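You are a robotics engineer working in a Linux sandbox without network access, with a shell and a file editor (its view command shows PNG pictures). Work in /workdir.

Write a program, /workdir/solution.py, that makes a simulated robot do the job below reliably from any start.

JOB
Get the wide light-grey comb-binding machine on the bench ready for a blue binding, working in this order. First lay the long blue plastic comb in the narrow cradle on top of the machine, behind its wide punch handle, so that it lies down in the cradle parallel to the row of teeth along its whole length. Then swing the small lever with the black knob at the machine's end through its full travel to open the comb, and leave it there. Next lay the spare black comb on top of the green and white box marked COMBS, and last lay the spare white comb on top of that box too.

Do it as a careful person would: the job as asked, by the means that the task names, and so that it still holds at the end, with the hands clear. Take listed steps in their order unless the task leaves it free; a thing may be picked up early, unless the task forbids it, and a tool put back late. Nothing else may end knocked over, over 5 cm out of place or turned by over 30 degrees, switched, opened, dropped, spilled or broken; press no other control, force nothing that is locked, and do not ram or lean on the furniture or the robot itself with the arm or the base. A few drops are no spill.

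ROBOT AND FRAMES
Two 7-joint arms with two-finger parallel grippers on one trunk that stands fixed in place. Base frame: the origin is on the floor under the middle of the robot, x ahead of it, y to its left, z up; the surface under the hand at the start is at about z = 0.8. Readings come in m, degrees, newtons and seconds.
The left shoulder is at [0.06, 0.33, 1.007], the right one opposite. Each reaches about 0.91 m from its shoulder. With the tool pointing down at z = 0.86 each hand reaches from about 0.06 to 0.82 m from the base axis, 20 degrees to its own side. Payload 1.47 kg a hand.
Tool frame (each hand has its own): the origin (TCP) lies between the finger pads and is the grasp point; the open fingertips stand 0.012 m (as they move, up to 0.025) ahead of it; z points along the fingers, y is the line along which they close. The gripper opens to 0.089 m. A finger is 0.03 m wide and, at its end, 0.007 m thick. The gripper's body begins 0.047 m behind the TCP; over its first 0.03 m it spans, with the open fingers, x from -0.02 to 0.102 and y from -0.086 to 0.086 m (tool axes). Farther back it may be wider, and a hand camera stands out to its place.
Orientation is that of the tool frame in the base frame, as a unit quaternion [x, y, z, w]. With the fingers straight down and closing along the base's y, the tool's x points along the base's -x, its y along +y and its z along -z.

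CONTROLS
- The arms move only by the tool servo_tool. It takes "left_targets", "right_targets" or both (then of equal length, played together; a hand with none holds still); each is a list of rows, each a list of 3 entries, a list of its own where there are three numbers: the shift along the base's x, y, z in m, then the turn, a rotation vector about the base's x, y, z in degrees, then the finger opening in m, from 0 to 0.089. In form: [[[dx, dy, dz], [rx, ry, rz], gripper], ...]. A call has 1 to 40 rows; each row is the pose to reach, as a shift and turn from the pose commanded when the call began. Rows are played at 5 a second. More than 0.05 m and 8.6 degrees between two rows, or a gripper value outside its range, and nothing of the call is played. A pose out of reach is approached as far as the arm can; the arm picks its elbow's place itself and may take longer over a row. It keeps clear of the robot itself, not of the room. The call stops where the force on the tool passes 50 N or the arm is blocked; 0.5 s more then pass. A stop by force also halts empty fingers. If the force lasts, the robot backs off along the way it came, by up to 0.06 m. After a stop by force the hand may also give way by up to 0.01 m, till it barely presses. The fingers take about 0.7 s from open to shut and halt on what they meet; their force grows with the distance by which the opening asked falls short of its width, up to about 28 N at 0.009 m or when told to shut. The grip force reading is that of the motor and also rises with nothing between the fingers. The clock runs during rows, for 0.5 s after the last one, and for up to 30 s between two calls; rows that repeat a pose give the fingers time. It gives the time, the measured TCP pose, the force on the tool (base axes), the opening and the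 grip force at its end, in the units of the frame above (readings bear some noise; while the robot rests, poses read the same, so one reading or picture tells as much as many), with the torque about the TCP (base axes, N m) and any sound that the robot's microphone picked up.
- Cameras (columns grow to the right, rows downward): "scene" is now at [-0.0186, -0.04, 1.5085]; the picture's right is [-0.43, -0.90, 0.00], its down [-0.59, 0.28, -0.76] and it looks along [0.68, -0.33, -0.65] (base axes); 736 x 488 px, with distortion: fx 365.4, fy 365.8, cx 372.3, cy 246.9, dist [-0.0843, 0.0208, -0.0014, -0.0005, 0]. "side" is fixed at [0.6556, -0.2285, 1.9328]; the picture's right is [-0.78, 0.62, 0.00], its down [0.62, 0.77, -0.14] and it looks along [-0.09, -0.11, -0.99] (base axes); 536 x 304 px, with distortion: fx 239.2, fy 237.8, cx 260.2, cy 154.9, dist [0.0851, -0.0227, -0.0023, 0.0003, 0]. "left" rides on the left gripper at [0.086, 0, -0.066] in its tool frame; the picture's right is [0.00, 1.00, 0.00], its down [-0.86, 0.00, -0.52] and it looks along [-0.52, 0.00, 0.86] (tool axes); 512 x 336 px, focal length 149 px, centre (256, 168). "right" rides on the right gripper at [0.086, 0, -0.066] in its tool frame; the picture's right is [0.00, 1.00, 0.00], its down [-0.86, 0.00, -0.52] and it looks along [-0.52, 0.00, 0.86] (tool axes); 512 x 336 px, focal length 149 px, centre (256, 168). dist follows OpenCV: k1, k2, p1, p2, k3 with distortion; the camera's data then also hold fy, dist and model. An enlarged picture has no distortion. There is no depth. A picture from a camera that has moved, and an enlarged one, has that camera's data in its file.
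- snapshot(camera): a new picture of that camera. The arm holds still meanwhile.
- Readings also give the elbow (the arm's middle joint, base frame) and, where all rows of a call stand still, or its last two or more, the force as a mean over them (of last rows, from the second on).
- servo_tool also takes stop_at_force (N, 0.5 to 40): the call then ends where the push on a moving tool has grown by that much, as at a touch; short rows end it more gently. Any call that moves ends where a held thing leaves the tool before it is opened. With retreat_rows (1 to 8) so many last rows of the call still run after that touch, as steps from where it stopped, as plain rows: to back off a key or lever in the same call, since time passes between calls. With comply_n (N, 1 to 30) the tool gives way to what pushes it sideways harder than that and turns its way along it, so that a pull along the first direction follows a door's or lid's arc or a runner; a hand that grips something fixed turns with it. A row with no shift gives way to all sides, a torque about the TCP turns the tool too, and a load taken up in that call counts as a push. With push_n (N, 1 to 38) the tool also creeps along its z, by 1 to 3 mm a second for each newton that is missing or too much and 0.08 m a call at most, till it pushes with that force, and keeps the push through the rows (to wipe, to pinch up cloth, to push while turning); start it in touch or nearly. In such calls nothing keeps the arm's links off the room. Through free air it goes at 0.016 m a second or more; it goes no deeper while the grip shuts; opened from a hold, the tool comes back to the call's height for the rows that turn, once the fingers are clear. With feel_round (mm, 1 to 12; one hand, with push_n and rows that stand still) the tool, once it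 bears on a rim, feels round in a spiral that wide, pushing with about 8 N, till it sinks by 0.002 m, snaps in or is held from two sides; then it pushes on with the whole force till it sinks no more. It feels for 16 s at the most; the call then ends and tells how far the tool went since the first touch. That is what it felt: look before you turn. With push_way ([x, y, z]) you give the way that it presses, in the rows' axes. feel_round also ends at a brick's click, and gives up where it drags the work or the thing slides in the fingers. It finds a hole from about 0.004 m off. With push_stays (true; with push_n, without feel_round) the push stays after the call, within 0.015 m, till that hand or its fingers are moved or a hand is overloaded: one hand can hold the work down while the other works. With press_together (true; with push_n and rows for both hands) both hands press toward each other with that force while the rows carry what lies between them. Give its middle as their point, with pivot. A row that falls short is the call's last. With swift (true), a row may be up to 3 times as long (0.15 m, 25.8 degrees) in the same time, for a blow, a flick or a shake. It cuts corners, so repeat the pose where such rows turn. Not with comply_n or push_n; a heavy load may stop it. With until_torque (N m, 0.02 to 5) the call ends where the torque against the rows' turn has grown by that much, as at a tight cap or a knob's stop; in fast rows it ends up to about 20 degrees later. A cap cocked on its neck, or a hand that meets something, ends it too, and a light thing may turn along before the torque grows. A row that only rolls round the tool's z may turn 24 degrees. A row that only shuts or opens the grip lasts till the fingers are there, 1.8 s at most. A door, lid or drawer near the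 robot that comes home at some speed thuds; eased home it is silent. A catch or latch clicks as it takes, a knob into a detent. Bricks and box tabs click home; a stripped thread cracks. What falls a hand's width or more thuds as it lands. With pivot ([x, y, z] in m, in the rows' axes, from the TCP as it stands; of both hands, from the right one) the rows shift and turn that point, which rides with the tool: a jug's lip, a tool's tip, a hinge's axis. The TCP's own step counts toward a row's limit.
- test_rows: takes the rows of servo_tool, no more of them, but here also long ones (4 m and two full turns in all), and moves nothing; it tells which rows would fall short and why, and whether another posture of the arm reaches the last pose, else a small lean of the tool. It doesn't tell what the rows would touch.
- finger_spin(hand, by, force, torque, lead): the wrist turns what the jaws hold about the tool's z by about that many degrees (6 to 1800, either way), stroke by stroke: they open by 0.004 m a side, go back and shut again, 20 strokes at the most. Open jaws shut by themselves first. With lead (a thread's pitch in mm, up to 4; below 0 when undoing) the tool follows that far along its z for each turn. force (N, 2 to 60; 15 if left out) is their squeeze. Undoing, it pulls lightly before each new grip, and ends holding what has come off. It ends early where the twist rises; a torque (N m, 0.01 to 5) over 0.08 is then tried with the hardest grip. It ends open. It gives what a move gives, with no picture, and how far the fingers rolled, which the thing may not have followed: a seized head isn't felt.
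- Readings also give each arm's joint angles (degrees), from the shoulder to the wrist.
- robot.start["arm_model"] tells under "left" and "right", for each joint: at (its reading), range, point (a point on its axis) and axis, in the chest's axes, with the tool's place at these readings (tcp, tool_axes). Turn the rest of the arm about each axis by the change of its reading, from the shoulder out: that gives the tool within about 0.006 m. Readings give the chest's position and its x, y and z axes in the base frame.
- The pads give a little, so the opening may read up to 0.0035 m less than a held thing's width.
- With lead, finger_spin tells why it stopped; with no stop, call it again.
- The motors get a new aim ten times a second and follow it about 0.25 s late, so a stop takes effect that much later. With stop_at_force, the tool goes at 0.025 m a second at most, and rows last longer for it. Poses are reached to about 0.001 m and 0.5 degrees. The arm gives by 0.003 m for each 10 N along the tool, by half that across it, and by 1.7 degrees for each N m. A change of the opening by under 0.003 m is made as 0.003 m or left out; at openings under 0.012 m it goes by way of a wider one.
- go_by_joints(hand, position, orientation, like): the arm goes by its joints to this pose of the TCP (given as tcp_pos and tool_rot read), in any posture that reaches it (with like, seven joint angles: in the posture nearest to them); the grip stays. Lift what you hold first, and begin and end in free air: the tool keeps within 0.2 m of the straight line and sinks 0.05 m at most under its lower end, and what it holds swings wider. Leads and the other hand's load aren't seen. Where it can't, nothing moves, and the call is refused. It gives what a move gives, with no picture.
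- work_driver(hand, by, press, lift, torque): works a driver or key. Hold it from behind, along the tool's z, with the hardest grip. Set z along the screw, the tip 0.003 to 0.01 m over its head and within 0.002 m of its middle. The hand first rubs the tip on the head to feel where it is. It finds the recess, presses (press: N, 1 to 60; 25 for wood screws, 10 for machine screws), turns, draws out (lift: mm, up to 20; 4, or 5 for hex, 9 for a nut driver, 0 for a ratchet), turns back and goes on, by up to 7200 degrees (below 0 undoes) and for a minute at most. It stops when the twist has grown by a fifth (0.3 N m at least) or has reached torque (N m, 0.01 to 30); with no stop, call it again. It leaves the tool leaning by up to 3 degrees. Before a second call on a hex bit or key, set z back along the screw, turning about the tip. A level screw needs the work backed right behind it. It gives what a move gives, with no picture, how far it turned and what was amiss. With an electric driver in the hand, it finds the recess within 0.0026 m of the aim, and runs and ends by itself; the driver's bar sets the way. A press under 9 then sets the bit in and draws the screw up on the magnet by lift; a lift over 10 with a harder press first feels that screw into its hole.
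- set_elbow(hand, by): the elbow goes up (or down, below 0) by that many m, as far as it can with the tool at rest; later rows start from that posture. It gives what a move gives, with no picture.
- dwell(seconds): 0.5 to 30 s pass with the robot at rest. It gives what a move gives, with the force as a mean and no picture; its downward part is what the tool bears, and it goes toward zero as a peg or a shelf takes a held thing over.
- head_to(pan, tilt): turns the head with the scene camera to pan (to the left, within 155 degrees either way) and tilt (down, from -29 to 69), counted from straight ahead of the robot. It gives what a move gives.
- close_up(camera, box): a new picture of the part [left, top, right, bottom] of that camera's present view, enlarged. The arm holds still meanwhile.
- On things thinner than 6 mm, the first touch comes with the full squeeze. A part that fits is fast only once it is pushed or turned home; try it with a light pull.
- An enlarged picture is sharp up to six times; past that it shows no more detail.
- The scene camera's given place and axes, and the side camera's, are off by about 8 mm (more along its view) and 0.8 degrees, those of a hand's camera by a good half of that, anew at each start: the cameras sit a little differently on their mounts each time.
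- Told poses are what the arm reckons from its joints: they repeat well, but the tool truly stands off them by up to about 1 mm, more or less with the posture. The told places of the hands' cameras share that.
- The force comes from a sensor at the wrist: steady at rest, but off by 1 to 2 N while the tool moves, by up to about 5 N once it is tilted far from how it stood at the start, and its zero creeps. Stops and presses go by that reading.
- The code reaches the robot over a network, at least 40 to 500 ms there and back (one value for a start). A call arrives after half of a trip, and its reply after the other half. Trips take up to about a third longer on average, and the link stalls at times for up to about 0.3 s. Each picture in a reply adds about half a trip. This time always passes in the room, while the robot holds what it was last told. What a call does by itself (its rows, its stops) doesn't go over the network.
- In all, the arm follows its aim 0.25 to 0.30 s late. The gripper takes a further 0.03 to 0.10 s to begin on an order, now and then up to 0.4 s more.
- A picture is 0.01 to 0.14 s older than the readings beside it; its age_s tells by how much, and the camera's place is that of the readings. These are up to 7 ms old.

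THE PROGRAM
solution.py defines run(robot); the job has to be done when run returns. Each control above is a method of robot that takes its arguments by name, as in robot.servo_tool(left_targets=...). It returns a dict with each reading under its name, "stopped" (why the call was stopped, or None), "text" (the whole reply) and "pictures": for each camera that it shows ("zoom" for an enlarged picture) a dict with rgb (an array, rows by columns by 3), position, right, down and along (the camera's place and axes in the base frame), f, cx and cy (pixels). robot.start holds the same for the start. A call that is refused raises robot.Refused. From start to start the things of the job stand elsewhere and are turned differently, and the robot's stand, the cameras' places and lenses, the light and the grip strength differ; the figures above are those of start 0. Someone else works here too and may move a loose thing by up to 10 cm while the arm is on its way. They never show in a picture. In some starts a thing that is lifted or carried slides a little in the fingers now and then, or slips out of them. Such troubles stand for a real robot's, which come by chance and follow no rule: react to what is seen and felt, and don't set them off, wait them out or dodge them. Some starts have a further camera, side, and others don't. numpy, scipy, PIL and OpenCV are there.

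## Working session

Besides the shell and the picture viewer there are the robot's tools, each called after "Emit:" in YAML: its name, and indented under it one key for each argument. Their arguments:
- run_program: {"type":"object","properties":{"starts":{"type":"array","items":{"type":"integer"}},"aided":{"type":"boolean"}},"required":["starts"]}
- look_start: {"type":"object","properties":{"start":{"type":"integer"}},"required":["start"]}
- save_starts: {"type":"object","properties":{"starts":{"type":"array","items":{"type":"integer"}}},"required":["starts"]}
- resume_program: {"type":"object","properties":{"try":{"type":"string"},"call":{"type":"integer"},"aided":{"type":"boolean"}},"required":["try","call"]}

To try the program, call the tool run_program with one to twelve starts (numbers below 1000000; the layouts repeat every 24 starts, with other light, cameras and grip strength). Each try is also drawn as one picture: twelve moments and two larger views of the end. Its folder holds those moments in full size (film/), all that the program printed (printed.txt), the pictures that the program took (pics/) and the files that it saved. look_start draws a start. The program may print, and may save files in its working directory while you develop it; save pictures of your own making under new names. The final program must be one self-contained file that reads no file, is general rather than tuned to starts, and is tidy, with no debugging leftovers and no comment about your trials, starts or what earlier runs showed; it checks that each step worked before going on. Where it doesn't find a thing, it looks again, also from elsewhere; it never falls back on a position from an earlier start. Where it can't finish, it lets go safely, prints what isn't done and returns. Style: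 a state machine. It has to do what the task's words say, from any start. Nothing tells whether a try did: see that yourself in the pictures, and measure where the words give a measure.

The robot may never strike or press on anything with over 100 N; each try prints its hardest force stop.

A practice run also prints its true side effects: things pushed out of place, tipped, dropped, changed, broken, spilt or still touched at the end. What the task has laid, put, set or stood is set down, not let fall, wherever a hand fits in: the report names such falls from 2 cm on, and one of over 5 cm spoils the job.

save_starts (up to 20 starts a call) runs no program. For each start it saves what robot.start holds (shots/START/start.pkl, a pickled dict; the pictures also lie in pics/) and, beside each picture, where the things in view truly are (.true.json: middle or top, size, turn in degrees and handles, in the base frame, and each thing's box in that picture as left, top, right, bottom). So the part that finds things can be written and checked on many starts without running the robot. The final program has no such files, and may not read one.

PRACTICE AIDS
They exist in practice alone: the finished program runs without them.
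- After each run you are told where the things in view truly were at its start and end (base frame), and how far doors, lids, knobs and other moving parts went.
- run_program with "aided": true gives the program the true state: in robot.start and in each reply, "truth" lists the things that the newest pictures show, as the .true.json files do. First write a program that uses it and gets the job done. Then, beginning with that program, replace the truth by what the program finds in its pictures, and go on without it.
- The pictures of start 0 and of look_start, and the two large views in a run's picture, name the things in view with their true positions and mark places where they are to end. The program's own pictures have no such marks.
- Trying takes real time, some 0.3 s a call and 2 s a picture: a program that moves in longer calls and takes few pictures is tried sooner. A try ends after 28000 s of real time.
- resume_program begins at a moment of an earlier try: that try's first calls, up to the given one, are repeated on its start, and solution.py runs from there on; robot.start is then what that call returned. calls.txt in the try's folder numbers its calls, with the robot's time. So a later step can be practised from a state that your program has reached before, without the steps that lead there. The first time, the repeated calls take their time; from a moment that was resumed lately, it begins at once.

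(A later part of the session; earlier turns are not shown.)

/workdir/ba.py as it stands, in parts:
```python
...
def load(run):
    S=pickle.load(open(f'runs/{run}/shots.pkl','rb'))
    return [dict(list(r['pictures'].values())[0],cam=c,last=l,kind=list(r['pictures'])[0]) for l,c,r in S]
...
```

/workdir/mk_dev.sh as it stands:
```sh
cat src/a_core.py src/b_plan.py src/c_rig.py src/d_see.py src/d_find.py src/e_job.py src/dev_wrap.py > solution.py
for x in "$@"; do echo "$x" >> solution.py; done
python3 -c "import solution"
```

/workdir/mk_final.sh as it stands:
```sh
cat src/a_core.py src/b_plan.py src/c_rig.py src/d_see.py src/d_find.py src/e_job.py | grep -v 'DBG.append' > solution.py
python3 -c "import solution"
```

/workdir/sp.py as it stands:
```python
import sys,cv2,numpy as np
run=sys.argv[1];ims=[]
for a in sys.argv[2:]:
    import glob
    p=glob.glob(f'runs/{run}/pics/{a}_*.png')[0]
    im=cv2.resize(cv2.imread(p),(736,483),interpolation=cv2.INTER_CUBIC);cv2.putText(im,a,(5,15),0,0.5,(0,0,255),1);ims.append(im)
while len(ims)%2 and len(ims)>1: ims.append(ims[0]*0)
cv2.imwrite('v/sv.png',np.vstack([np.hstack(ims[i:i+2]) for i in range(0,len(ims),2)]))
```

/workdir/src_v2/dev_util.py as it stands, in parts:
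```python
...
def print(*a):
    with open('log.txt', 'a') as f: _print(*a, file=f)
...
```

View /workdir/v/sv.png

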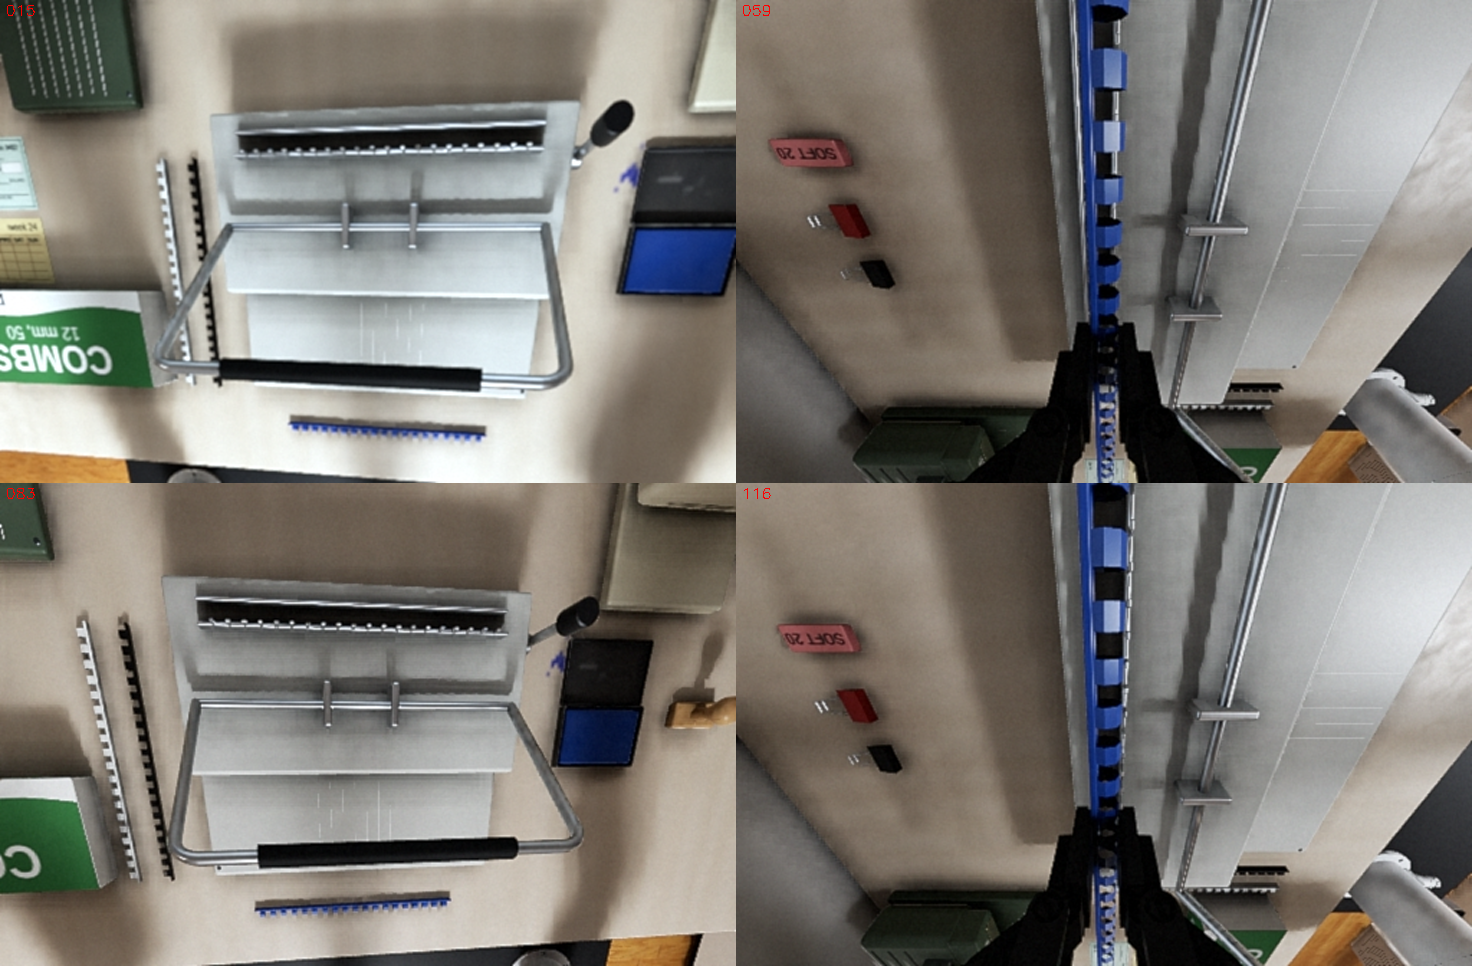

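Emit:
run_program:
  starts: [252,253,254,255,256,257,258,259,260,261,262,263]

```text
start 252: the program ran to its end; ended at 352 s after 191 calls; force stops 0; side effects: none; picture: runs/032_start252/film.png
truly, at the start (base frame, m): binding comb middle [0.33, -0.1, 0.806], turned 90.0 degrees; comb cradle top [0.65, -0.1, 0.875], turned -90.0 degrees; comb opening lever middle [0.64, -0.288, 0.928], turned to 0.0 degrees (shut 0.0, open 70.0); binding comb middle [0.52, 0.14, 0.806], turned 0.0 degrees; comb box middle [0.392, 0.39, 0.83], turned 75.0 degrees; binding comb middle [0.52, 0.18, 0.806], turned 0.0 degrees; comb binder lever middle [0.491, -0.1, 1.011], turned to -0.0 degrees (shut 0.0, open 55.0); comb binder middle [0.535, -0.1, 0.846], turned -90.0 degrees
truly, at the end (base frame, m): binding comb middle [0.65, -0.099, 0.881], turned 90.0 degrees; comb cradle top [0.65, -0.1, 0.875], turned -90.0 degrees; comb opening lever middle [0.567, -0.288, 0.877], turned to 70.0 degrees (shut 0.0, open 70.0); binding comb middle [0.375, 0.392, 0.866], turned 75.0 degrees; comb box middle [0.392, 0.39, 0.83], turned 75.0 degrees; binding comb middle [0.414, 0.387, 0.866], turned 75.0 degrees
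truly, parts that move: comb opening lever turns from 0 (shut) to 70 (open) degrees: 0 at the start, 0 to 70 on the way, 70 at the end; comb binder lever turns from 0 (shut) to 55 (open) degrees: -0 at the start, -0 to -0 on the way, -0 at the end; check writer lever turns from 0 (shut) to 55 (open) degrees: -0 at the start, -0 to -0 on the way, -0 at the end; sharpener crank turns from 0 (shut) to 360 (open) degrees: 0 at the start, 0 to 0 on the way, 0 at the end; time stamp print bar slides from 0 (shut) to 2 (open) mm: -0 at the start, -0 to -0 on the way, -0 at the end; bench window right crank turns from 0 (shut) to 1440 (open) degrees: 0 at the start, 0 to 0 on the way, 0 at the end
Done: laying the blue comb in the cradle
Done: swinging the lever through its travel
Done: laying the black comb on the box
Done: laying the white comb on the box

start 253: the program ran to its end; ended at 349 s after 203 calls; force stops 0; side effects: none; picture: runs/032_start253/film.png
truly, at the start (base frame, m): binding comb middle [0.375, -0.375, 0.806], turned 45.0 degrees; comb cradle top [0.601, -0.601, 0.875], turned -135.0 degrees; comb opening lever middle [0.461, -0.727, 0.928], turned to 0.0 degrees (shut 0.0, open 70.0); binding comb middle [0.679, -0.339, 0.806], turned -45.0 degrees; comb box middle [0.756, -0.068, 0.83], turned -114.0 degrees; binding comb middle [0.707, -0.311, 0.806], turned -45.0 degrees; comb binder lever middle [0.489, -0.488, 1.011], turned to -0.0 degrees (shut 0.0, open 55.0); comb binder middle [0.52, -0.52, 0.846], turned -135.0 degrees
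truly, at the end (base frame, m): binding comb middle [0.602, -0.6, 0.881], turned 45.0 degrees; comb cradle top [0.601, -0.601, 0.875], turned -135.0 degrees; comb opening lever middle [0.41, -0.675, 0.877], turned to 70.0 degrees (shut 0.0, open 70.0); binding comb middle [0.773, -0.076, 0.866], turned 66.0 degrees; comb box middle [0.756, -0.068, 0.83], turned -114.0 degrees; binding comb middle [0.738, -0.059, 0.866], turned 66.0 degrees
truly, parts that move: comb opening lever turns from 0 (shut) to 70 (open) degrees: 0 at the start, 0 to 70 on the way, 70 at the end; comb binder lever turns from 0 (shut) to 55 (open) degrees: -0 at the start, -0 to -0 on the way, -0 at the end; check writer lever turns from 0 (shut) to 55 (open) degrees: -0 at the start, -0 to -0 on the way, -0 at the end; time stamp print bar slides from 0 (shut) to 2 (open) mm: -0 at the start, -0 to -0 on the way, -0 at the end; bench window right crank turns from 0 (shut) to 1440 (open) degrees: 0 at the start, 0 to 0 on the way, 0 at the end; sharpener crank turns from 0 (shut) to 360 (open) degrees: 0 at the start, 0 to 0 on the way, 0 at the end
take: the fingers did not come down beside the comb
Done: laying the blue comb in the cradle
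Done: swinging the lever through its travel
Done: laying the black comb on the box
Done: laying the white comb on the box

start 254: the program ran to its end; ended at 365 s after 216 calls; force stops 0; side effects: none; picture: runs/032_start254/film.png
truly, at the start (base frame, m): binding comb middle [0.33, 0.4, 0.806], turned 90.0 degrees; comb cradle top [0.65, 0.4, 0.875], turned -90.0 degrees; comb opening lever middle [0.64, 0.212, 0.928], turned to 0.0 degrees (shut 0.0, open 70.0); binding comb middle [0.52, 0.64, 0.806], turned 0.0 degrees; comb box middle [0.379, 0.938, 0.83], turned 62.0 degrees; binding comb middle [0.52, 0.68, 0.806], turned 0.0 degrees; comb binder lever middle [0.491, 0.4, 1.011], turned to -0.0 degrees (shut 0.0, open 55.0); rubber stamp middle [0.576, -0.05, 0.839], turned -90.0 degrees; ink pad middle [0.586, 0.08, 0.808], turned -90.0 degrees
truly, at the end (base frame, m): binding comb middle [0.65, 0.4, 0.881], turned 90.0 degrees; comb cradle top [0.65, 0.4, 0.875], turned -90.0 degrees; comb opening lever middle [0.567, 0.212, 0.877], turned to 70.0 degrees (shut 0.0, open 70.0); binding comb middle [0.361, 0.945, 0.866], turned 62.0 degrees; comb box middle [0.379, 0.938, 0.83], turned 62.0 degrees; binding comb middle [0.399, 0.927, 0.866], turned 62.0 degrees
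truly, parts that move: comb opening lever turns from 0 (shut) to 70 (open) degrees: 0 at the start, 0 to 70 on the way, 70 at the end; comb binder lever turns from 0 (shut) to 55 (open) degrees: -0 at the start, -0 to -0 on the way, -0 at the end; sharpener crank turns from 0 (shut) to 360 (open) degrees: 0 at the start, 0 to 0 on the way, 0 at the end; time stamp print bar slides from 0 (shut) to 2 (open) mm: -0 at the start, -0 to -0 on the way, -0 at the end; check writer lever turns from 0 (shut) to 55 (open) degrees: -0 at the start, -0 to -0 on the way, -0 at the end
take: the blue comb is not where it was
Done: laying the blue comb in the cradle
Done: swinging the lever through its travel
Done: laying the black comb on the box
Done: laying the white comb on the box

start 255: the program ran to its end; ended at 385 s after 221 calls; force stops 0; side effects: none; picture: runs/032_start255/film.png
truly, at the start (base frame, m): binding comb middle [0.3, -0.53, 0.806], turned 0.0 degrees; comb cradle top [0.3, -0.85, 0.875], turned 180.0 degrees; comb opening lever middle [0.112, -0.84, 0.928], turned to 0.0 degrees (shut 0.0, open 70.0); binding comb middle [0.54, -0.72, 0.806], turned -90.0 degrees; comb box middle [0.672, -0.691, 0.83], turned 90.0 degrees; binding comb middle [0.58, -0.72, 0.806], turned -90.0 degrees; comb binder lever middle [0.3, -0.691, 1.011], turned to -0.0 degrees (shut 0.0, open 55.0); ink pad middle [-0.02, -0.786, 0.808], turned -180.0 degrees; time stamp print bar middle [-0.07, -1.036, 0.952], slid to -0.0 (shut 0.0, open 0.002); comb binder middle [0.3, -0.735, 0.846], turned 180.0 degrees; rubber stamp middle [-0.15, -0.776, 0.839], turned 180.0 degrees
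truly, at the end (base frame, m): binding comb middle [0.302, -0.851, 0.881], turned 0.0 degrees; comb cradle top [0.3, -0.85, 0.875], turned 180.0 degrees; comb opening lever middle [0.112, -0.767, 0.877], turned to 70.0 degrees (shut 0.0, open 70.0); binding comb middle [0.649, -0.69, 0.866], turned -90.0 degrees; comb box middle [0.672, -0.691, 0.83], turned 90.0 degrees; binding comb middle [0.692, -0.689, 0.866], turned -90.0 degrees
truly, parts that move: comb opening lever turns from 0 (shut) to 70 (open) degrees: 0 at the start, 0 to 70 on the way, 70 at the end; comb binder lever turns from 0 (shut) to 55 (open) degrees: -0 at the start, -0 to -0 on the way, -0 at the end; time stamp print bar slides from 0 (shut) to 2 (open) mm: -0 at the start, -0 to -0 on the way, -0 at the end; check writer lever turns from 0 (shut) to 55 (open) degrees: -0 at the start, -0 to -0 on the way, -0 at the end; sharpener crank turns from 0 (shut) to 360 (open) degrees: 0 at the start, 0 to 0 on the way, 0 at the end; check writer hundreds slider slides from 0 (shut) to 108 (open) mm: 0 at the start, 0 to 0 on the way, 0 at the end
take: the black comb is not in the fingers
Done: laying the blue comb in the cradle
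Done: swinging the lever through its travel
Done: laying the black comb on the box
Done: laying the white comb on the box

start 256: the program ran to its end; ended at 404 s after 239 calls; force stops 0; side effects: none; picture: runs/032_start256/film.png
truly, at the start (base frame, m): binding comb middle [0.23, 0.05, 0.806], turned 90.0 degrees; comb cradle top [0.55, 0.05, 0.875], turned -90.0 degrees; comb opening lever middle [0.54, -0.138, 0.928], turned to 0.0 degrees (shut 0.0, open 70.0); binding comb middle [0.42, 0.29, 0.806], turned 0.0 degrees; comb box middle [0.294, 0.592, 0.83], turned -98.0 degrees; binding comb middle [0.42, 0.33, 0.806], turned 0.0 degrees; comb binder lever middle [0.391, 0.05, 1.011], turned to -0.0 degrees (shut 0.0, open 55.0); comb binder middle [0.435, 0.05, 0.846], turned -90.0 degrees; ink pad middle [0.486, -0.27, 0.808], turned -90.0 degrees
truly, at the end (base frame, m): binding comb middle [0.55, 0.046, 0.881], turned 91.0 degrees; comb cradle top [0.55, 0.05, 0.875], turned -90.0 degrees; comb opening lever middle [0.467, -0.138, 0.877], turned to 70.0 degrees (shut 0.0, open 70.0); binding comb middle [0.318, 0.589, 0.866], turned 82.0 degrees; comb box middle [0.294, 0.592, 0.83], turned -98.0 degrees; binding comb middle [0.279, 0.594, 0.866], turned 84.0 degrees
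truly, parts that move: comb opening lever turns from 0 (shut) to 70 (open) degrees: 0 at the start, 0 to 70 on the way, 70 at the end; comb binder lever turns from 0 (shut) to 55 (open) degrees: -0 at the start, -0 to -0 on the way, -0 at the end; time stamp print bar slides from 0 (shut) to 2 (open) mm: -0 at the start, -0 to -0 on the way, -0 at the end; sharpener crank turns from 0 (shut) to 360 (open) degrees: 0 at the start, 0 to 0 on the way, 0 at the end; check writer lever turns from 0 (shut) to 55 (open) degrees: -0 at the start, -0 to -0 on the way, -0 at the end; seal embosser lever turns from 0 (shut) to 55 (open) degrees: -0 at the start, -0 to -0 on the way, -0 at the end; bench window right crank turns from 0 (shut) to 1440 (open) degrees: 0 at the start, 0 to 0 on the way, 0 at the end
take: the blue comb is not where it was
Done: laying the blue comb in the cradle
Done: swinging the lever through its travel
Done: laying the black comb on the box
Done: laying the white comb on the box

start 257: the program ran to its end; ended at 656 s after 359 calls; force stops 0; side effects: none; picture: runs/032_start257/film.png
truly, at the start (base frame, m): binding comb middle [0.28, 0.05, 0.806], turned 90.0 degrees; comb cradle top [0.6, 0.05, 0.875], turned -90.0 degrees; comb opening lever middle [0.59, -0.138, 0.928], turned to 0.0 degrees (shut 0.0, open 70.0); binding comb middle [0.47, 0.29, 0.806], turned 0.0 degrees; comb box middle [0.442, 0.414, 0.83], turned 2.0 degrees; binding comb middle [0.47, 0.33, 0.806], turned 0.0 degrees; comb binder lever middle [0.441, 0.05, 1.011], turned to -0.0 degrees (shut 0.0, open 55.0); comb binder middle [0.485, 0.05, 0.846], turned -90.0 degrees; ink pad middle [0.536, -0.27, 0.808], turned -90.0 degrees
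truly, at the end (base frame, m): binding comb middle [0.601, 0.051, 0.881], turned -89.0 degrees; comb cradle top [0.6, 0.05, 0.875], turned -90.0 degrees; comb opening lever middle [0.517, -0.138, 0.877], turned to 70.0 degrees (shut 0.0, open 70.0); binding comb middle [0.439, 0.432, 0.866], turned 3.0 degrees; comb box middle [0.442, 0.414, 0.83], turned 2.0 degrees; binding comb middle [0.431, 0.391, 0.866], turned 3.0 degrees
truly, parts that move: comb opening lever turns from 0 (shut) to 70 (open) degrees: 0 at the start, 0 to 70 on the way, 70 at the end; comb binder lever turns from 0 (shut) to 55 (open) degrees: -0 at the start, -0 to -0 on the way, -0 at the end; time stamp print bar slides from 0 (shut) to 2 (open) mm: -0 at the start, -0 to -0 on the way, -0 at the end; sharpener crank turns from 0 (shut) to 360 (open) degrees: 0 at the start, 0 to 0 on the way, 0 at the end; check writer lever turns from 0 (shut) to 55 (open) degrees: -0 at the start, -0 to -0 on the way, -0 at the end; bench window right lock lever turns from 0 (shut) to 140 (open) degrees: -0 at the start, -0 to -0 on the way, -0 at the end; bench window right crank turns from 0 (shut) to 1440 (open) degrees: 0 at the start, 0 to 0 on the way, 0 at the end; seal embosser lever turns from 0 (shut) to 55 (open) degrees: -0 at the start, -0 to -0 on the way, -0 at the end
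take: the blue comb is not where it was
take: the blue comb is not where it was
take: the blue comb is not where it was
take: the fingers did not come down beside the comb
take: the fingers did not come down beside the comb
Done: laying the blue comb in the cradle
Done: swinging the lever through its travel
Done: laying the black comb on the box
Done: laying the white comb on the box

start 258: the program ran to its end; ended at 360 s after 179 calls; force stops 0; side effects: none; picture: runs/032_start258/film.png
truly, at the start (base frame, m): binding comb middle [0.25, -0.58, 0.806], turned 0.0 degrees; comb cradle top [0.25, -0.9, 0.875], turned 180.0 degrees; comb opening lever middle [0.062, -0.89, 0.928], turned to 0.0 degrees (shut 0.0, open 70.0); binding comb middle [0.49, -0.77, 0.806], turned -90.0 degrees; comb box middle [0.713, -0.629, 0.83], turned -152.0 degrees; binding comb middle [0.53, -0.77, 0.806], turned -90.0 degrees; comb binder lever middle [0.25, -0.741, 1.011], turned to -0.0 degrees (shut 0.0, open 55.0)
truly, at the end (base frame, m): binding comb middle [0.25, -0.901, 0.881], turned 0.0 degrees; comb cradle top [0.25, -0.9, 0.875], turned 180.0 degrees; comb opening lever middle [0.062, -0.817, 0.877], turned to 70.0 degrees (shut 0.0, open 70.0); binding comb middle [0.722, -0.65, 0.866], turned 27.0 degrees; comb box middle [0.713, -0.629, 0.83], turned -152.0 degrees; binding comb middle [0.702, -0.611, 0.866], turned -152.0 degrees
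truly, parts that move: comb opening lever turns from 0 (shut) to 70 (open) degrees: 0 at the start, 0 to 70 on the way, 70 at the end; comb binder lever turns from 0 (shut) to 55 (open) degrees: -0 at the start, -0 to -0 on the way, -0 at the end; check writer lever turns from 0 (shut) to 55 (open) degrees: -0 at the start, -0 to -0 on the way, -0 at the end; time stamp print bar slides from 0 (shut) to 2 (open) mm: -0 at the start, -0 to -0 on the way, -0 at the end; bench window right crank turns from 0 (shut) to 1440 (open) degrees: 0 at the start, 0 to 0 on the way, 0 at the end; sharpener crank turns from 0 (shut) to 360 (open) degrees: 0 at the start, 0 to 0 on the way, 0 at the end
Done: laying the blue comb in the cradle
Done: swinging the lever through its travel
Done: laying the black comb on the box
Done: laying the white comb on the box

start 259: the program ran to its end; ended at 406 s after 200 calls; force stops 0; side effects: none; picture: runs/032_start259/film.png
truly, at the start (base frame, m): binding comb middle [0.28, -0.05, 0.806], turned 90.0 degrees; comb cradle top [0.6, -0.05, 0.875], turned -90.0 degrees; comb opening lever middle [0.59, -0.238, 0.928], turned to 0.0 degrees (shut 0.0, open 70.0); binding comb middle [0.47, 0.19, 0.806], turned 0.0 degrees; comb box middle [0.33, 0.507, 0.83], turned -94.0 degrees; binding comb middle [0.47, 0.23, 0.806], turned 0.0 degrees; comb binder lever middle [0.441, -0.05, 1.011], turned to -0.0 degrees (shut 0.0, open 55.0); comb binder middle [0.485, -0.05, 0.846], turned -90.0 degrees; ink pad middle [0.536, -0.37, 0.808], turned -90.0 degrees
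truly, at the end (base frame, m): binding comb middle [0.6, -0.047, 0.881], turned 90.0 degrees; comb cradle top [0.6, -0.05, 0.875], turned -90.0 degrees; comb opening lever middle [0.517, -0.238, 0.877], turned to 70.0 degrees (shut 0.0, open 70.0); binding comb middle [0.351, 0.509, 0.866], turned 86.0 degrees; comb box middle [0.33, 0.507, 0.83], turned -94.0 degrees; binding comb middle [0.308, 0.504, 0.866], turned -94.0 degrees
truly, parts that move: comb opening lever turns from 0 (shut) to 70 (open) degrees: 0 at the start, 0 to 70 on the way, 70 at the end; comb binder lever turns from 0 (shut) to 55 (open) degrees: -0 at the start, -0 to -0 on the way, -0 at the end; sharpener crank turns from 0 (shut) to 360 (open) degrees: 0 at the start, 0 to 0 on the way, 0 at the end; check writer lever turns from 0 (shut) to 55 (open) degrees: -0 at the start, -0 to -0 on the way, -0 at the end; time stamp print bar slides from 0 (shut) to 2 (open) mm: -0 at the start, -0 to -0 on the way, -0 at the end; bench window right lock lever turns from 0 (shut) to 140 (open) degrees: -0 at the start, -0 to -0 on the way, -0 at the end; seal embosser lever turns from 0 (shut) to 55 (open) degrees: -0 at the start, -0 to -0 on the way, -0 at the end; bench window right crank turns from 0 (shut) to 1440 (open) degrees: 0 at the start, 0 to 0 on the way, 0 at the end
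Done: laying the blue comb in the cradle
Done: swinging the lever through its travel
Done: laying the black comb on the box
Done: laying the white comb on the box

start 260: the program ran to its end; ended at 343 s after 192 calls; force stops 0; side effects: none; picture: runs/032_start260/film.png
truly, at the start (base frame, m): binding comb middle [0.28, 0.05, 0.806], turned 90.0 degrees; comb cradle top [0.6, 0.05, 0.875], turned -90.0 degrees; comb opening lever middle [0.59, -0.138, 0.928], turned to 0.0 degrees (shut 0.0, open 70.0); binding comb middle [0.47, 0.29, 0.806], turned 0.0 degrees; comb box middle [0.366, 0.535, 0.83], turned -100.0 degrees; binding comb middle [0.47, 0.33, 0.806], turned 0.0 degrees; comb binder lever middle [0.441, 0.05, 1.011], turned to -0.0 degrees (shut 0.0, open 55.0); comb binder middle [0.485, 0.05, 0.846], turned -90.0 degrees
truly, at the end (base frame, m): binding comb middle [0.602, 0.049, 0.881], turned 90.0 degrees; comb cradle top [0.6, 0.05, 0.875], turned -90.0 degrees; comb opening lever middle [0.517, -0.138, 0.877], turned to 70.0 degrees (shut 0.0, open 70.0); binding comb middle [0.387, 0.534, 0.866], turned 80.0 degrees; comb box middle [0.366, 0.535, 0.83], turned -100.0 degrees; binding comb middle [0.345, 0.537, 0.866], turned 80.0 degrees
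truly, parts that move: comb opening lever turns from 0 (shut) to 70 (open) degrees: 0 at the start, 0 to 70 on the way, 70 at the end; comb binder lever turns from 0 (shut) to 55 (open) degrees: -0 at the start, -0 to -0 on the way, -0 at the end; time stamp print bar slides from 0 (shut) to 2 (open) mm: -0 at the start, -0 to -0 on the way, -0 at the end; sharpener crank turns from 0 (shut) to 360 (open) degrees: 0 at the start, 0 to 0 on the way, 0 at the end; check writer lever turns from 0 (shut) to 55 (open) degrees: -0 at the start, -0 to -0 on the way, -0 at the end
Done: laying the blue comb in the cradle
Done: swinging the lever through its travel
Done: laying the black comb on the box
Done: laying the white comb on the box

start 261: the program ran to its end; ended at 331 s after 183 calls; force stops 0; side effects: none; picture: runs/032_start261/film.png
truly, at the start (base frame, m): binding comb middle [0.28, 0.05, 0.806], turned 90.0 degrees; comb cradle top [0.6, 0.05, 0.875], turned -90.0 degrees; comb opening lever middle [0.59, -0.138, 0.928], turned to 0.0 degrees (shut 0.0, open 70.0); binding comb middle [0.47, 0.29, 0.806], turned 0.0 degrees; comb box middle [0.326, 0.532, 0.83], turned -127.0 degrees; binding comb middle [0.47, 0.33, 0.806], turned 0.0 degrees; comb binder lever middle [0.441, 0.05, 1.011], turned to -0.0 degrees (shut 0.0, open 55.0); comb binder middle [0.485, 0.05, 0.846], turned -90.0 degrees
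truly, at the end (base frame, m): binding comb middle [0.6, 0.05, 0.881], turned 90.0 degrees; comb cradle top [0.6, 0.05, 0.875], turned -90.0 degrees; comb opening lever middle [0.517, -0.138, 0.877], turned to 70.0 degrees (shut 0.0, open 70.0); binding comb middle [0.343, 0.517, 0.866], turned 53.0 degrees; comb box middle [0.326, 0.532, 0.83], turned -127.0 degrees; binding comb middle [0.311, 0.545, 0.866], turned 54.0 degrees
truly, parts that move: comb opening lever turns from 0 (shut) to 70 (open) degrees: 0 at the start, 0 to 70 on the way, 70 at the end; comb binder lever turns from 0 (shut) to 55 (open) degrees: -0 at the start, -0 to -0 on the way, -0 at the end; time stamp print bar slides from 0 (shut) to 2 (open) mm: -0 at the start, -0 to -0 on the way, -0 at the end; sharpener crank turns from 0 (shut) to 360 (open) degrees: 0 at the start, 0 to 0 on the way, 0 at the end; check writer lever turns from 0 (shut) to 55 (open) degrees: -0 at the start, -0 to -0 on the way, -0 at the end; bench window right lock lever turns from 0 (shut) to 140 (open) degrees: -0 at the start, -0 to -0 on the way, -0 at the end; bench window right crank turns from 0 (shut) to 1440 (open) degrees: 0 at the start, 0 to 0 on the way, 0 at the end
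Done: laying the blue comb in the cradle
Done: swinging the lever through its travel
Done: laying the black comb on the box
Done: laying the white comb on the box

start 262: the program ran to its end; ended at 350 s after 200 calls; force stops 0; side effects: none; picture: runs/032_start262/film.png
truly, at the start (base frame, m): binding comb middle [0.28, -0.05, 0.806], turned 90.0 degrees; comb cradle top [0.6, -0.05, 0.875], turned -90.0 degrees; comb opening lever middle [0.59, -0.238, 0.928], turned to 0.0 degrees (shut 0.0, open 70.0); binding comb middle [0.47, 0.19, 0.806], turned 0.0 degrees; comb box middle [0.448, 0.339, 0.83], turned -174.0 degrees; binding comb middle [0.47, 0.23, 0.806], turned 0.0 degrees; comb binder lever middle [0.441, -0.05, 1.011], turned to -0.0 degrees (shut 0.0, open 55.0); comb binder middle [0.485, -0.05, 0.846], turned -90.0 degrees
truly, at the end (base frame, m): binding comb middle [0.601, -0.048, 0.881], turned -90.0 degrees; comb cradle top [0.6, -0.05, 0.875], turned -90.0 degrees; comb opening lever middle [0.517, -0.238, 0.877], turned to 70.0 degrees (shut 0.0, open 70.0); binding comb middle [0.45, 0.316, 0.866], turned 6.0 degrees; comb box middle [0.448, 0.339, 0.83], turned -174.0 degrees; binding comb middle [0.436, 0.358, 0.866], turned 6.0 degrees
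truly, parts that move: comb opening lever turns from 0 (shut) to 70 (open) degrees: 0 at the start, 0 to 70 on the way, 70 at the end; comb binder lever turns from 0 (shut) to 55 (open) degrees: -0 at the start, -0 to -0 on the way, -0 at the end; check writer lever turns from 0 (shut) to 55 (open) degrees: -0 at the start, -0 to -0 on the way, -0 at the end; sharpener crank turns from 0 (shut) to 360 (open) degrees: 0 at the start, 0 to 0 on the way, 0 at the end; time stamp print bar slides from 0 (shut) to 2 (open) mm: -0 at the start, -0 to -0 on the way, -0 at the end; seal embosser lever turns from 0 (shut) to 55 (open) degrees: -0 at the start, -0 to -0 on the way, -0 at the end; bench window right crank turns from 0 (shut) to 1440 (open) degrees: 0 at the start, 0 to 0 on the way, 0 at the end
Done: laying the blue comb in the cradle
Done: swinging the lever through its travel
Done: laying the black comb on the box
Done: laying the white comb on the box

start 263: the program ran to its end; ended at 323 s after 188 calls; force stops 0; side effects: none; picture: runs/032_start263/film.png
truly, at the start (base frame, m): binding comb middle [0.33, 0.3, 0.806], turned 90.0 degrees; comb cradle top [0.65, 0.3, 0.875], turned -90.0 degrees; comb opening lever middle [0.64, 0.112, 0.928], turned to 0.0 degrees (shut 0.0, open 70.0); binding comb middle [0.52, 0.54, 0.806], turned 0.0 degrees; comb box middle [0.344, 0.774, 0.83], turned -97.0 degrees; binding comb middle [0.52, 0.58, 0.806], turned 0.0 degrees; comb binder lever middle [0.491, 0.3, 1.011], turned to -0.0 degrees (shut 0.0, open 55.0); comb binder middle [0.535, 0.3, 0.846], turned -90.0 degrees; ink pad middle [0.586, -0.02, 0.808], turned -90.0 degrees
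truly, at the end (base frame, m): binding comb middle [0.651, 0.301, 0.881], turned 90.0 degrees; comb cradle top [0.65, 0.3, 0.875], turned -90.0 degrees; comb opening lever middle [0.567, 0.112, 0.877], turned to 70.0 degrees (shut 0.0, open 70.0); binding comb middle [0.365, 0.774, 0.866], turned 83.0 degrees; comb box middle [0.344, 0.774, 0.83], turned -97.0 degrees; binding comb middle [0.322, 0.778, 0.866], turned 83.0 degrees
truly, parts that move: comb opening lever turns from 0 (shut) to 70 (open) degrees: 0 at the start, 0 to 70 on the way, 70 at the end; comb binder lever turns from 0 (shut) to 55 (open) degrees: -0 at the start, -0 to -0 on the way, -0 at the end; sharpener crank turns from 0 (shut) to 360 (open) degrees: 0 at the start, 0 to 0 on the way, 0 at the end; check writer lever turns from 0 (shut) to 55 (open) degrees: -0 at the start, -0 to -0 on the way, -0 at the end; time stamp print bar slides from 0 (shut) to 2 (open) mm: -0 at the start, -0 to -0 on the way, -0 at the end
Done: laying the blue comb in the cradle
Done: swinging the lever through its travel
Done: laying the black comb on the box
Done: laying the white comb on the box
```

```bash
cd /workdir
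python3 - <<'E'
import glob,re,json
for s in (257,):
    t=[l.split() for l in open(f'runs/032_start{s}/calls.txt')]
    t=[l[1] for l in t if l[3] in('close_up','snapshot')]
    ps=sorted(glob.glob(f'runs/032_start{s}/pics/*_zoom.json'))
    for p,tt in zip(ps,t):
        d=json.load(open(p)); pos=d.get('position')
        print(p.split('/')[-1][:3],tt,[round(x,3) for x in pos],end=' | ')
E
```

```text
001 0.2 [0.231, 0.228, 1.257] | 002 0.7 [0.299, -0.073, 1.214] | 015 30.9 [0.474, -0.016, 1.341] | 027 49.7 [0.505, 0.412, 1.216] | 032 62.6 [0.345, -0.01, 1.129] | 033 63.6 [0.345, -0.01, 1.129] | 038 71.3 [0.281, -0.039, 0.964] | 053 88.6 [0.282, -0.036, 0.894] | 063 103.5 [0.342, -0.01, 1.128] | 067 108.7 [0.377, -0.084, 1.129] | 073 117.5 [0.31, -0.288, 0.908] | 087 134.8 [0.307, -0.252, 0.845] | 098 150.8 [0.375, -0.086, 1.129] | 104 159.4 [0.309, -0.288, 0.907] | 118 176.9 [0.306, -0.251, 0.845] | 128 193.3 [0.375, -0.086, 1.129] | 133 200.8 [0.313, -0.162, 0.93] | 151 228.1 [0.376, -0.081, 1.128] | 166 254.7 [0.313, -0.182, 0.908] | 185 282.9 [0.379, -0.085, 1.129] | 203 315.9 [0.313, -0.285, 0.906] | 216 334.6 [0.306, -0.248, 0.845] | 226 356.8 [0.6, 0.279, 1.008] | 243 384.1 [0.626, 0.049, 1.217] | 244 386.1 [0.626, 0.049, 1.217] | 245 387.9 [0.626, 0.049, 1.217] | 256 406.8 [0.592, -0.317, 0.935] | 264 426.5 [0.582, -0.288, 0.93] | 272 441.4 [0.53, 0.224, 1.129] | 273 443.1 [0.53, 0.224, 1.129] | 275 443.9 [0.53, 0.224, 1.129] | 276 445.6 [0.53, 0.224, 1.129] | 281 456.0 [0.515, 0.287, 0.964] | 294 472.9 [0.515, 0.288, 0.893] | 311 496.2 [0.485, 0.434, 0.953] | 318 507.9 [0.499, 0.492, 1.188] | 319 509.9 [0.499, 0.492, 1.188] | 320 510.7 [0.499, 0.492, 1.188] | 324 518.6 [0.54, 0.388, 1.129] | 325 521.0 [0.54, 0.388, 1.129] | 326 522.0 [0.54, 0.388, 1.129] | 327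 523.9 [0.54, 0.388, 1.129] | 331 540.1 [0.613, 0.302, 0.971] | 348 566.9 [0.542, 0.368, 1.128] | 349 569.3 [0.542, 0.368, 1.128] | 350 570.3 [0.542, 0.368, 1.128] | 351 572.3 [0.542, 0.368, 1.128] | 356 580.5 [0.638, 0.312, 0.979] | 368 597.6 [0.657, 0.311, 0.909] | 385 620.4 [0.617, 0.401, 0.97] | 392 632.2 [0.504, 0.452, 1.188] | 393 634.4 [0.504, 0.452, 1.188] | 394 635.3 [0.504, 0.452, 1.188] | 399 645.2 [0.623, 0.049, 1.204] | 
```

```bash
cd /workdir && python3 sp.py 032_start257 053 067 087 133 185 216
```

```text
(no output)
```

View /workdir/v/sv.png

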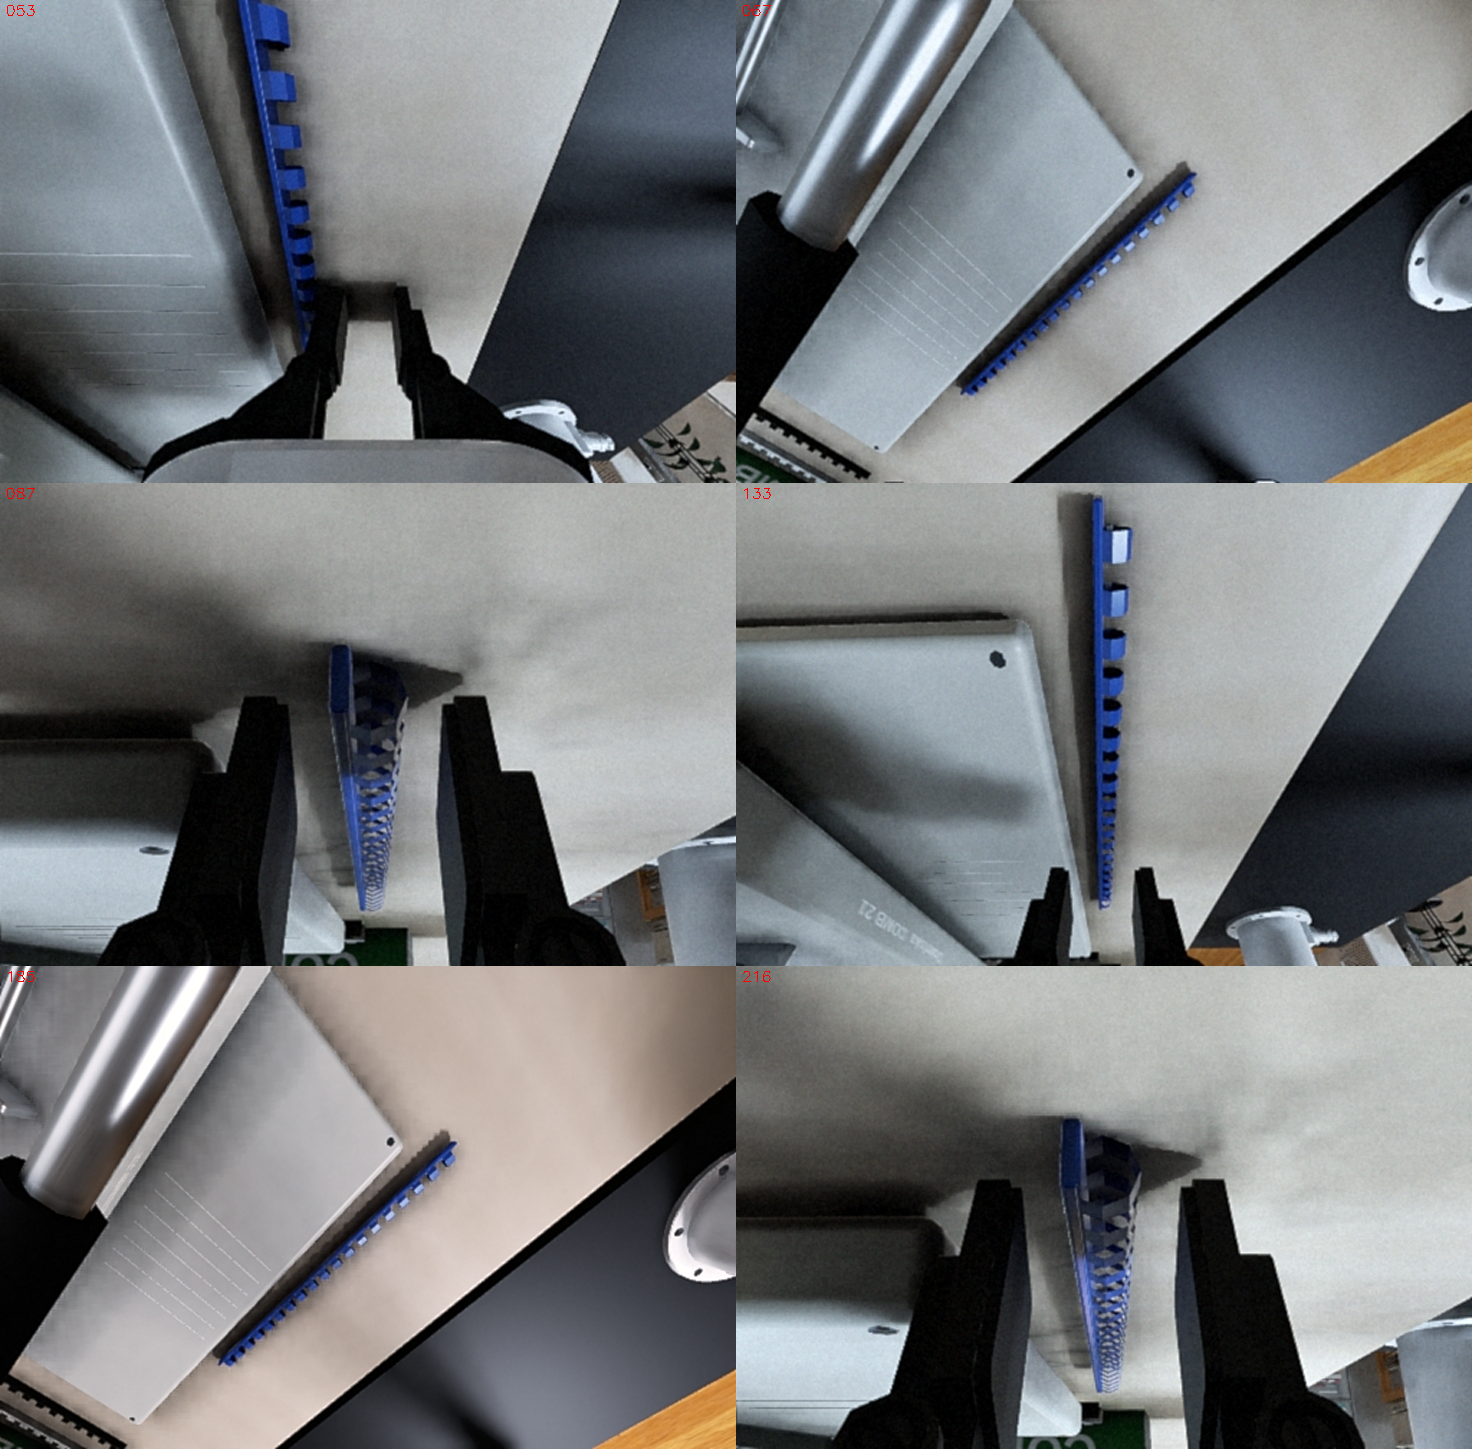

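```bash
cd /workdir
sh mk_dev.sh "SKIP = {'lever','black','white'}"
```

```text
(no output)
```

Emit:
run_program:
  starts: [257]
  aided: true

```text
start 257: the program ran to its end; ended at 151 s after 68 calls; force stops 0; side effects: none; picture: runs/033_start257/film.png
truly, at the start (base frame, m): binding comb middle [0.28, 0.05, 0.806], turned 90.0 degrees; comb cradle top [0.6, 0.05, 0.875], turned -90.0 degrees; comb opening lever middle [0.59, -0.138, 0.928], turned to 0.0 degrees (shut 0.0, open 70.0); binding comb middle [0.47, 0.29, 0.806], turned 0.0 degrees; comb box middle [0.442, 0.414, 0.83], turned 2.0 degrees; binding comb middle [0.47, 0.33, 0.806], turned 0.0 degrees; comb binder lever middle [0.441, 0.05, 1.011], turned to -0.0 degrees (shut 0.0, open 55.0); comb binder middle [0.485, 0.05, 0.846], turned -90.0 degrees; ink pad middle [0.536, -0.27, 0.808], turned -90.0 degrees
truly, at the end (base frame, m): binding comb middle [0.599, 0.051, 0.881], turned 90.0 degrees; comb cradle top [0.6, 0.05, 0.875], turned -90.0 degrees; comb opening lever middle [0.59, -0.138, 0.928], turned to 0.0 degrees (shut 0.0, open 70.0); binding comb middle [0.47, 0.29, 0.806], turned 0.0 degrees; comb box middle [0.442, 0.414, 0.83], turned 2.0 degrees; binding comb middle [0.47, 0.33, 0.806], turned 0.0 degrees
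truly, parts that move: comb opening lever turns from 0 (shut) to 70 (open) degrees: 0 at the start, 0 to 0 on the way, 0 at the end; comb binder lever turns from 0 (shut) to 55 (open) degrees: -0 at the start, -0 to -0 on the way, -0 at the end; time stamp print bar slides from 0 (shut) to 2 (open) mm: -0 at the start, -0 to -0 on the way, -0 at the end; sharpener crank turns from 0 (shut) to 360 (open) degrees: 0 at the start, 0 to 0 on the way, 0 at the end; check writer lever turns from 0 (shut) to 55 (open) degrees: -0 at the start, -0 to -0 on the way, -0 at the end; bench window right lock lever turns from 0 (shut) to 140 (open) degrees: -0 at the start, -0 to -0 on the way, -0 at the end
```

```bash
cd /workdir && cp final_v2.py solution.py && wc -l solution.py && python3 -m py_compile solution.py && grep -nE "truth|open\(|pickle|imwrite|np\.save|SAB|SKIP|FAKE|debug" solution.py | head; sh mk_final.sh; cmp solution.py final_v2.py && echo same
```

```text
1728 solution.py
same
```

```bash
cd /workdir && ls runs | tail -40 && sed -n 1,60p solution.py
```

```text
024_start9
025_start15
026_start15
027_start0
027_start15
027_start4
027_start9
028_start0
028_start15
028_start4
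028_start9
029_start0
030_start15
030_start4
030_start7
031_start240
031_start241
031_start242
031_start243
031_start244
031_start245
031_start246
031_start247
031_start248
031_start249
031_start250
031_start251
032_start252
032_start253
032_start254
032_start255
032_start256
032_start257
032_start258
032_start259
032_start260
032_start261
032_start262
032_start263
033_start257
"""Gets a comb binder ready: blue comb into the cradle, lever open, then the black and the white comb onto their box.

The binder, the box and the combs are found in the cameras' pictures. The last centimetres of every move towards
a thing go by touch, and the state machine at the end of this file looks at each result before it goes on.
"""
import collections
import copy
import itertools

import cv2
import numpy as np
from scipy import ndimage
from scipy.sparse import csgraph
from scipy.spatial.transform import Rotation

HANDS = ("left", "right")
X, Y, Z = np.eye(3)
BENCH_Z = 0.8
FULL_OPENING, FINGER_WIDTH, FINGER_THICKNESS = 0.089, 0.032, 0.007
HAND_CAMERA = np.array([0.086, 0, -0.066])

# Sizes of the things of the job, in metres.
COMB_LENGTH, COMB_RADIUS, RING_PITCH = 0.276, 0.006, 0.0143
BOX_SIZE = np.array([0.29, 0.12, 0.06])
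BOX = np.array([-BOX_SIZE / 2, BOX_SIZE / 2])

# The binder's own frame lies on the bench under the middle of the cradle,
# with x towards the binder's back and y along the cradle.
BENCH_FRONT = -0.39
TRAY_Z, DECK_Z, RAIL_Z = 0.02, 0.075, 0.092
TRAY = np.array([[-0.26, -0.18, 0], [0.03, 0.18, TRAY_Z]])
DECK = np.array([[-0.14, -0.18, 0], [0.03, 0.18, DECK_Z]])
FRONT_RAIL = np.array([[-0.012, -0.15, 0], [-0.008, 0.15, RAIL_Z]])
BACK_RAIL = np.array([[0.008, -0.145, 0], [0.012, 0.145, 0.087]])
PUNCH_GRIP = np.array([[-0.192, -0.1, 0.258], [-0.192, 0.1, 0.258]])
PUNCH_BOW = np.array([[-0.075, -0.16, 0.091], [-0.192, -0.16, 0.258],
                      [-0.192, 0.16, 0.258], [-0.075, 0.16, 0.091]])
LEVER_PIVOT = np.array([-0.01, -0.188, 0.05])
LEVER_TRAVEL = np.radians(70)
KNOB_FROM, KNOB_TO, KNOB_RADIUS = 0.08, 0.115, 0.011

# Capsules round the right arm held straight up: link, two ends from the shoulder, radius.
LINK_CAPSULES = [
    (0, (0, 0, -0.26), (0, 0, 0), 0.052), (0, (0, -0.02, 0), (0, 0.03, 0), 0.052),
    (1, (0, 0.065, 0), (0, 0.06, 0.08), 0.05), (1, (0, 0.06, 0.08), (0, 0, 0.17), 0.048),
    (2, (0, 0, 0.19), (0.052, 0, 0.293), 0.05), (2, (0.052, -0.07, 0.293), (0.052, 0.02, 0.293), 0.048),
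    (3, (0.052, -0.07, 0.293), (-0.025, -0.06, 0.37), 0.042), (3, (-0.025, 0, 0.38), (-0.025, 0, 0.49), 0.046),
    (4, (-0.025, 0, 0.49), (-0.025, -0.06, 0.56), 0.035), (4, (-0.025, -0.06, 0.56), (-0.025, -0.05, 0.635), 0.036),
    (5, (-0.025, -0.045, 0.635), (-0.025, 0.015, 0.635), 0.042), (5, (-0.025, 0, 0.635), (-0.101, 0, 0.645), 0.042),
    (5, (-0.101, 0, 0.645), (-0.101, 0, 0.73), 0.041)]
LINK_MARGIN = 0.012


class Trouble(Exception):
    """A step could not be carried out."""


# ---------------------------------------------------------------- geometry

def unit(v):
```

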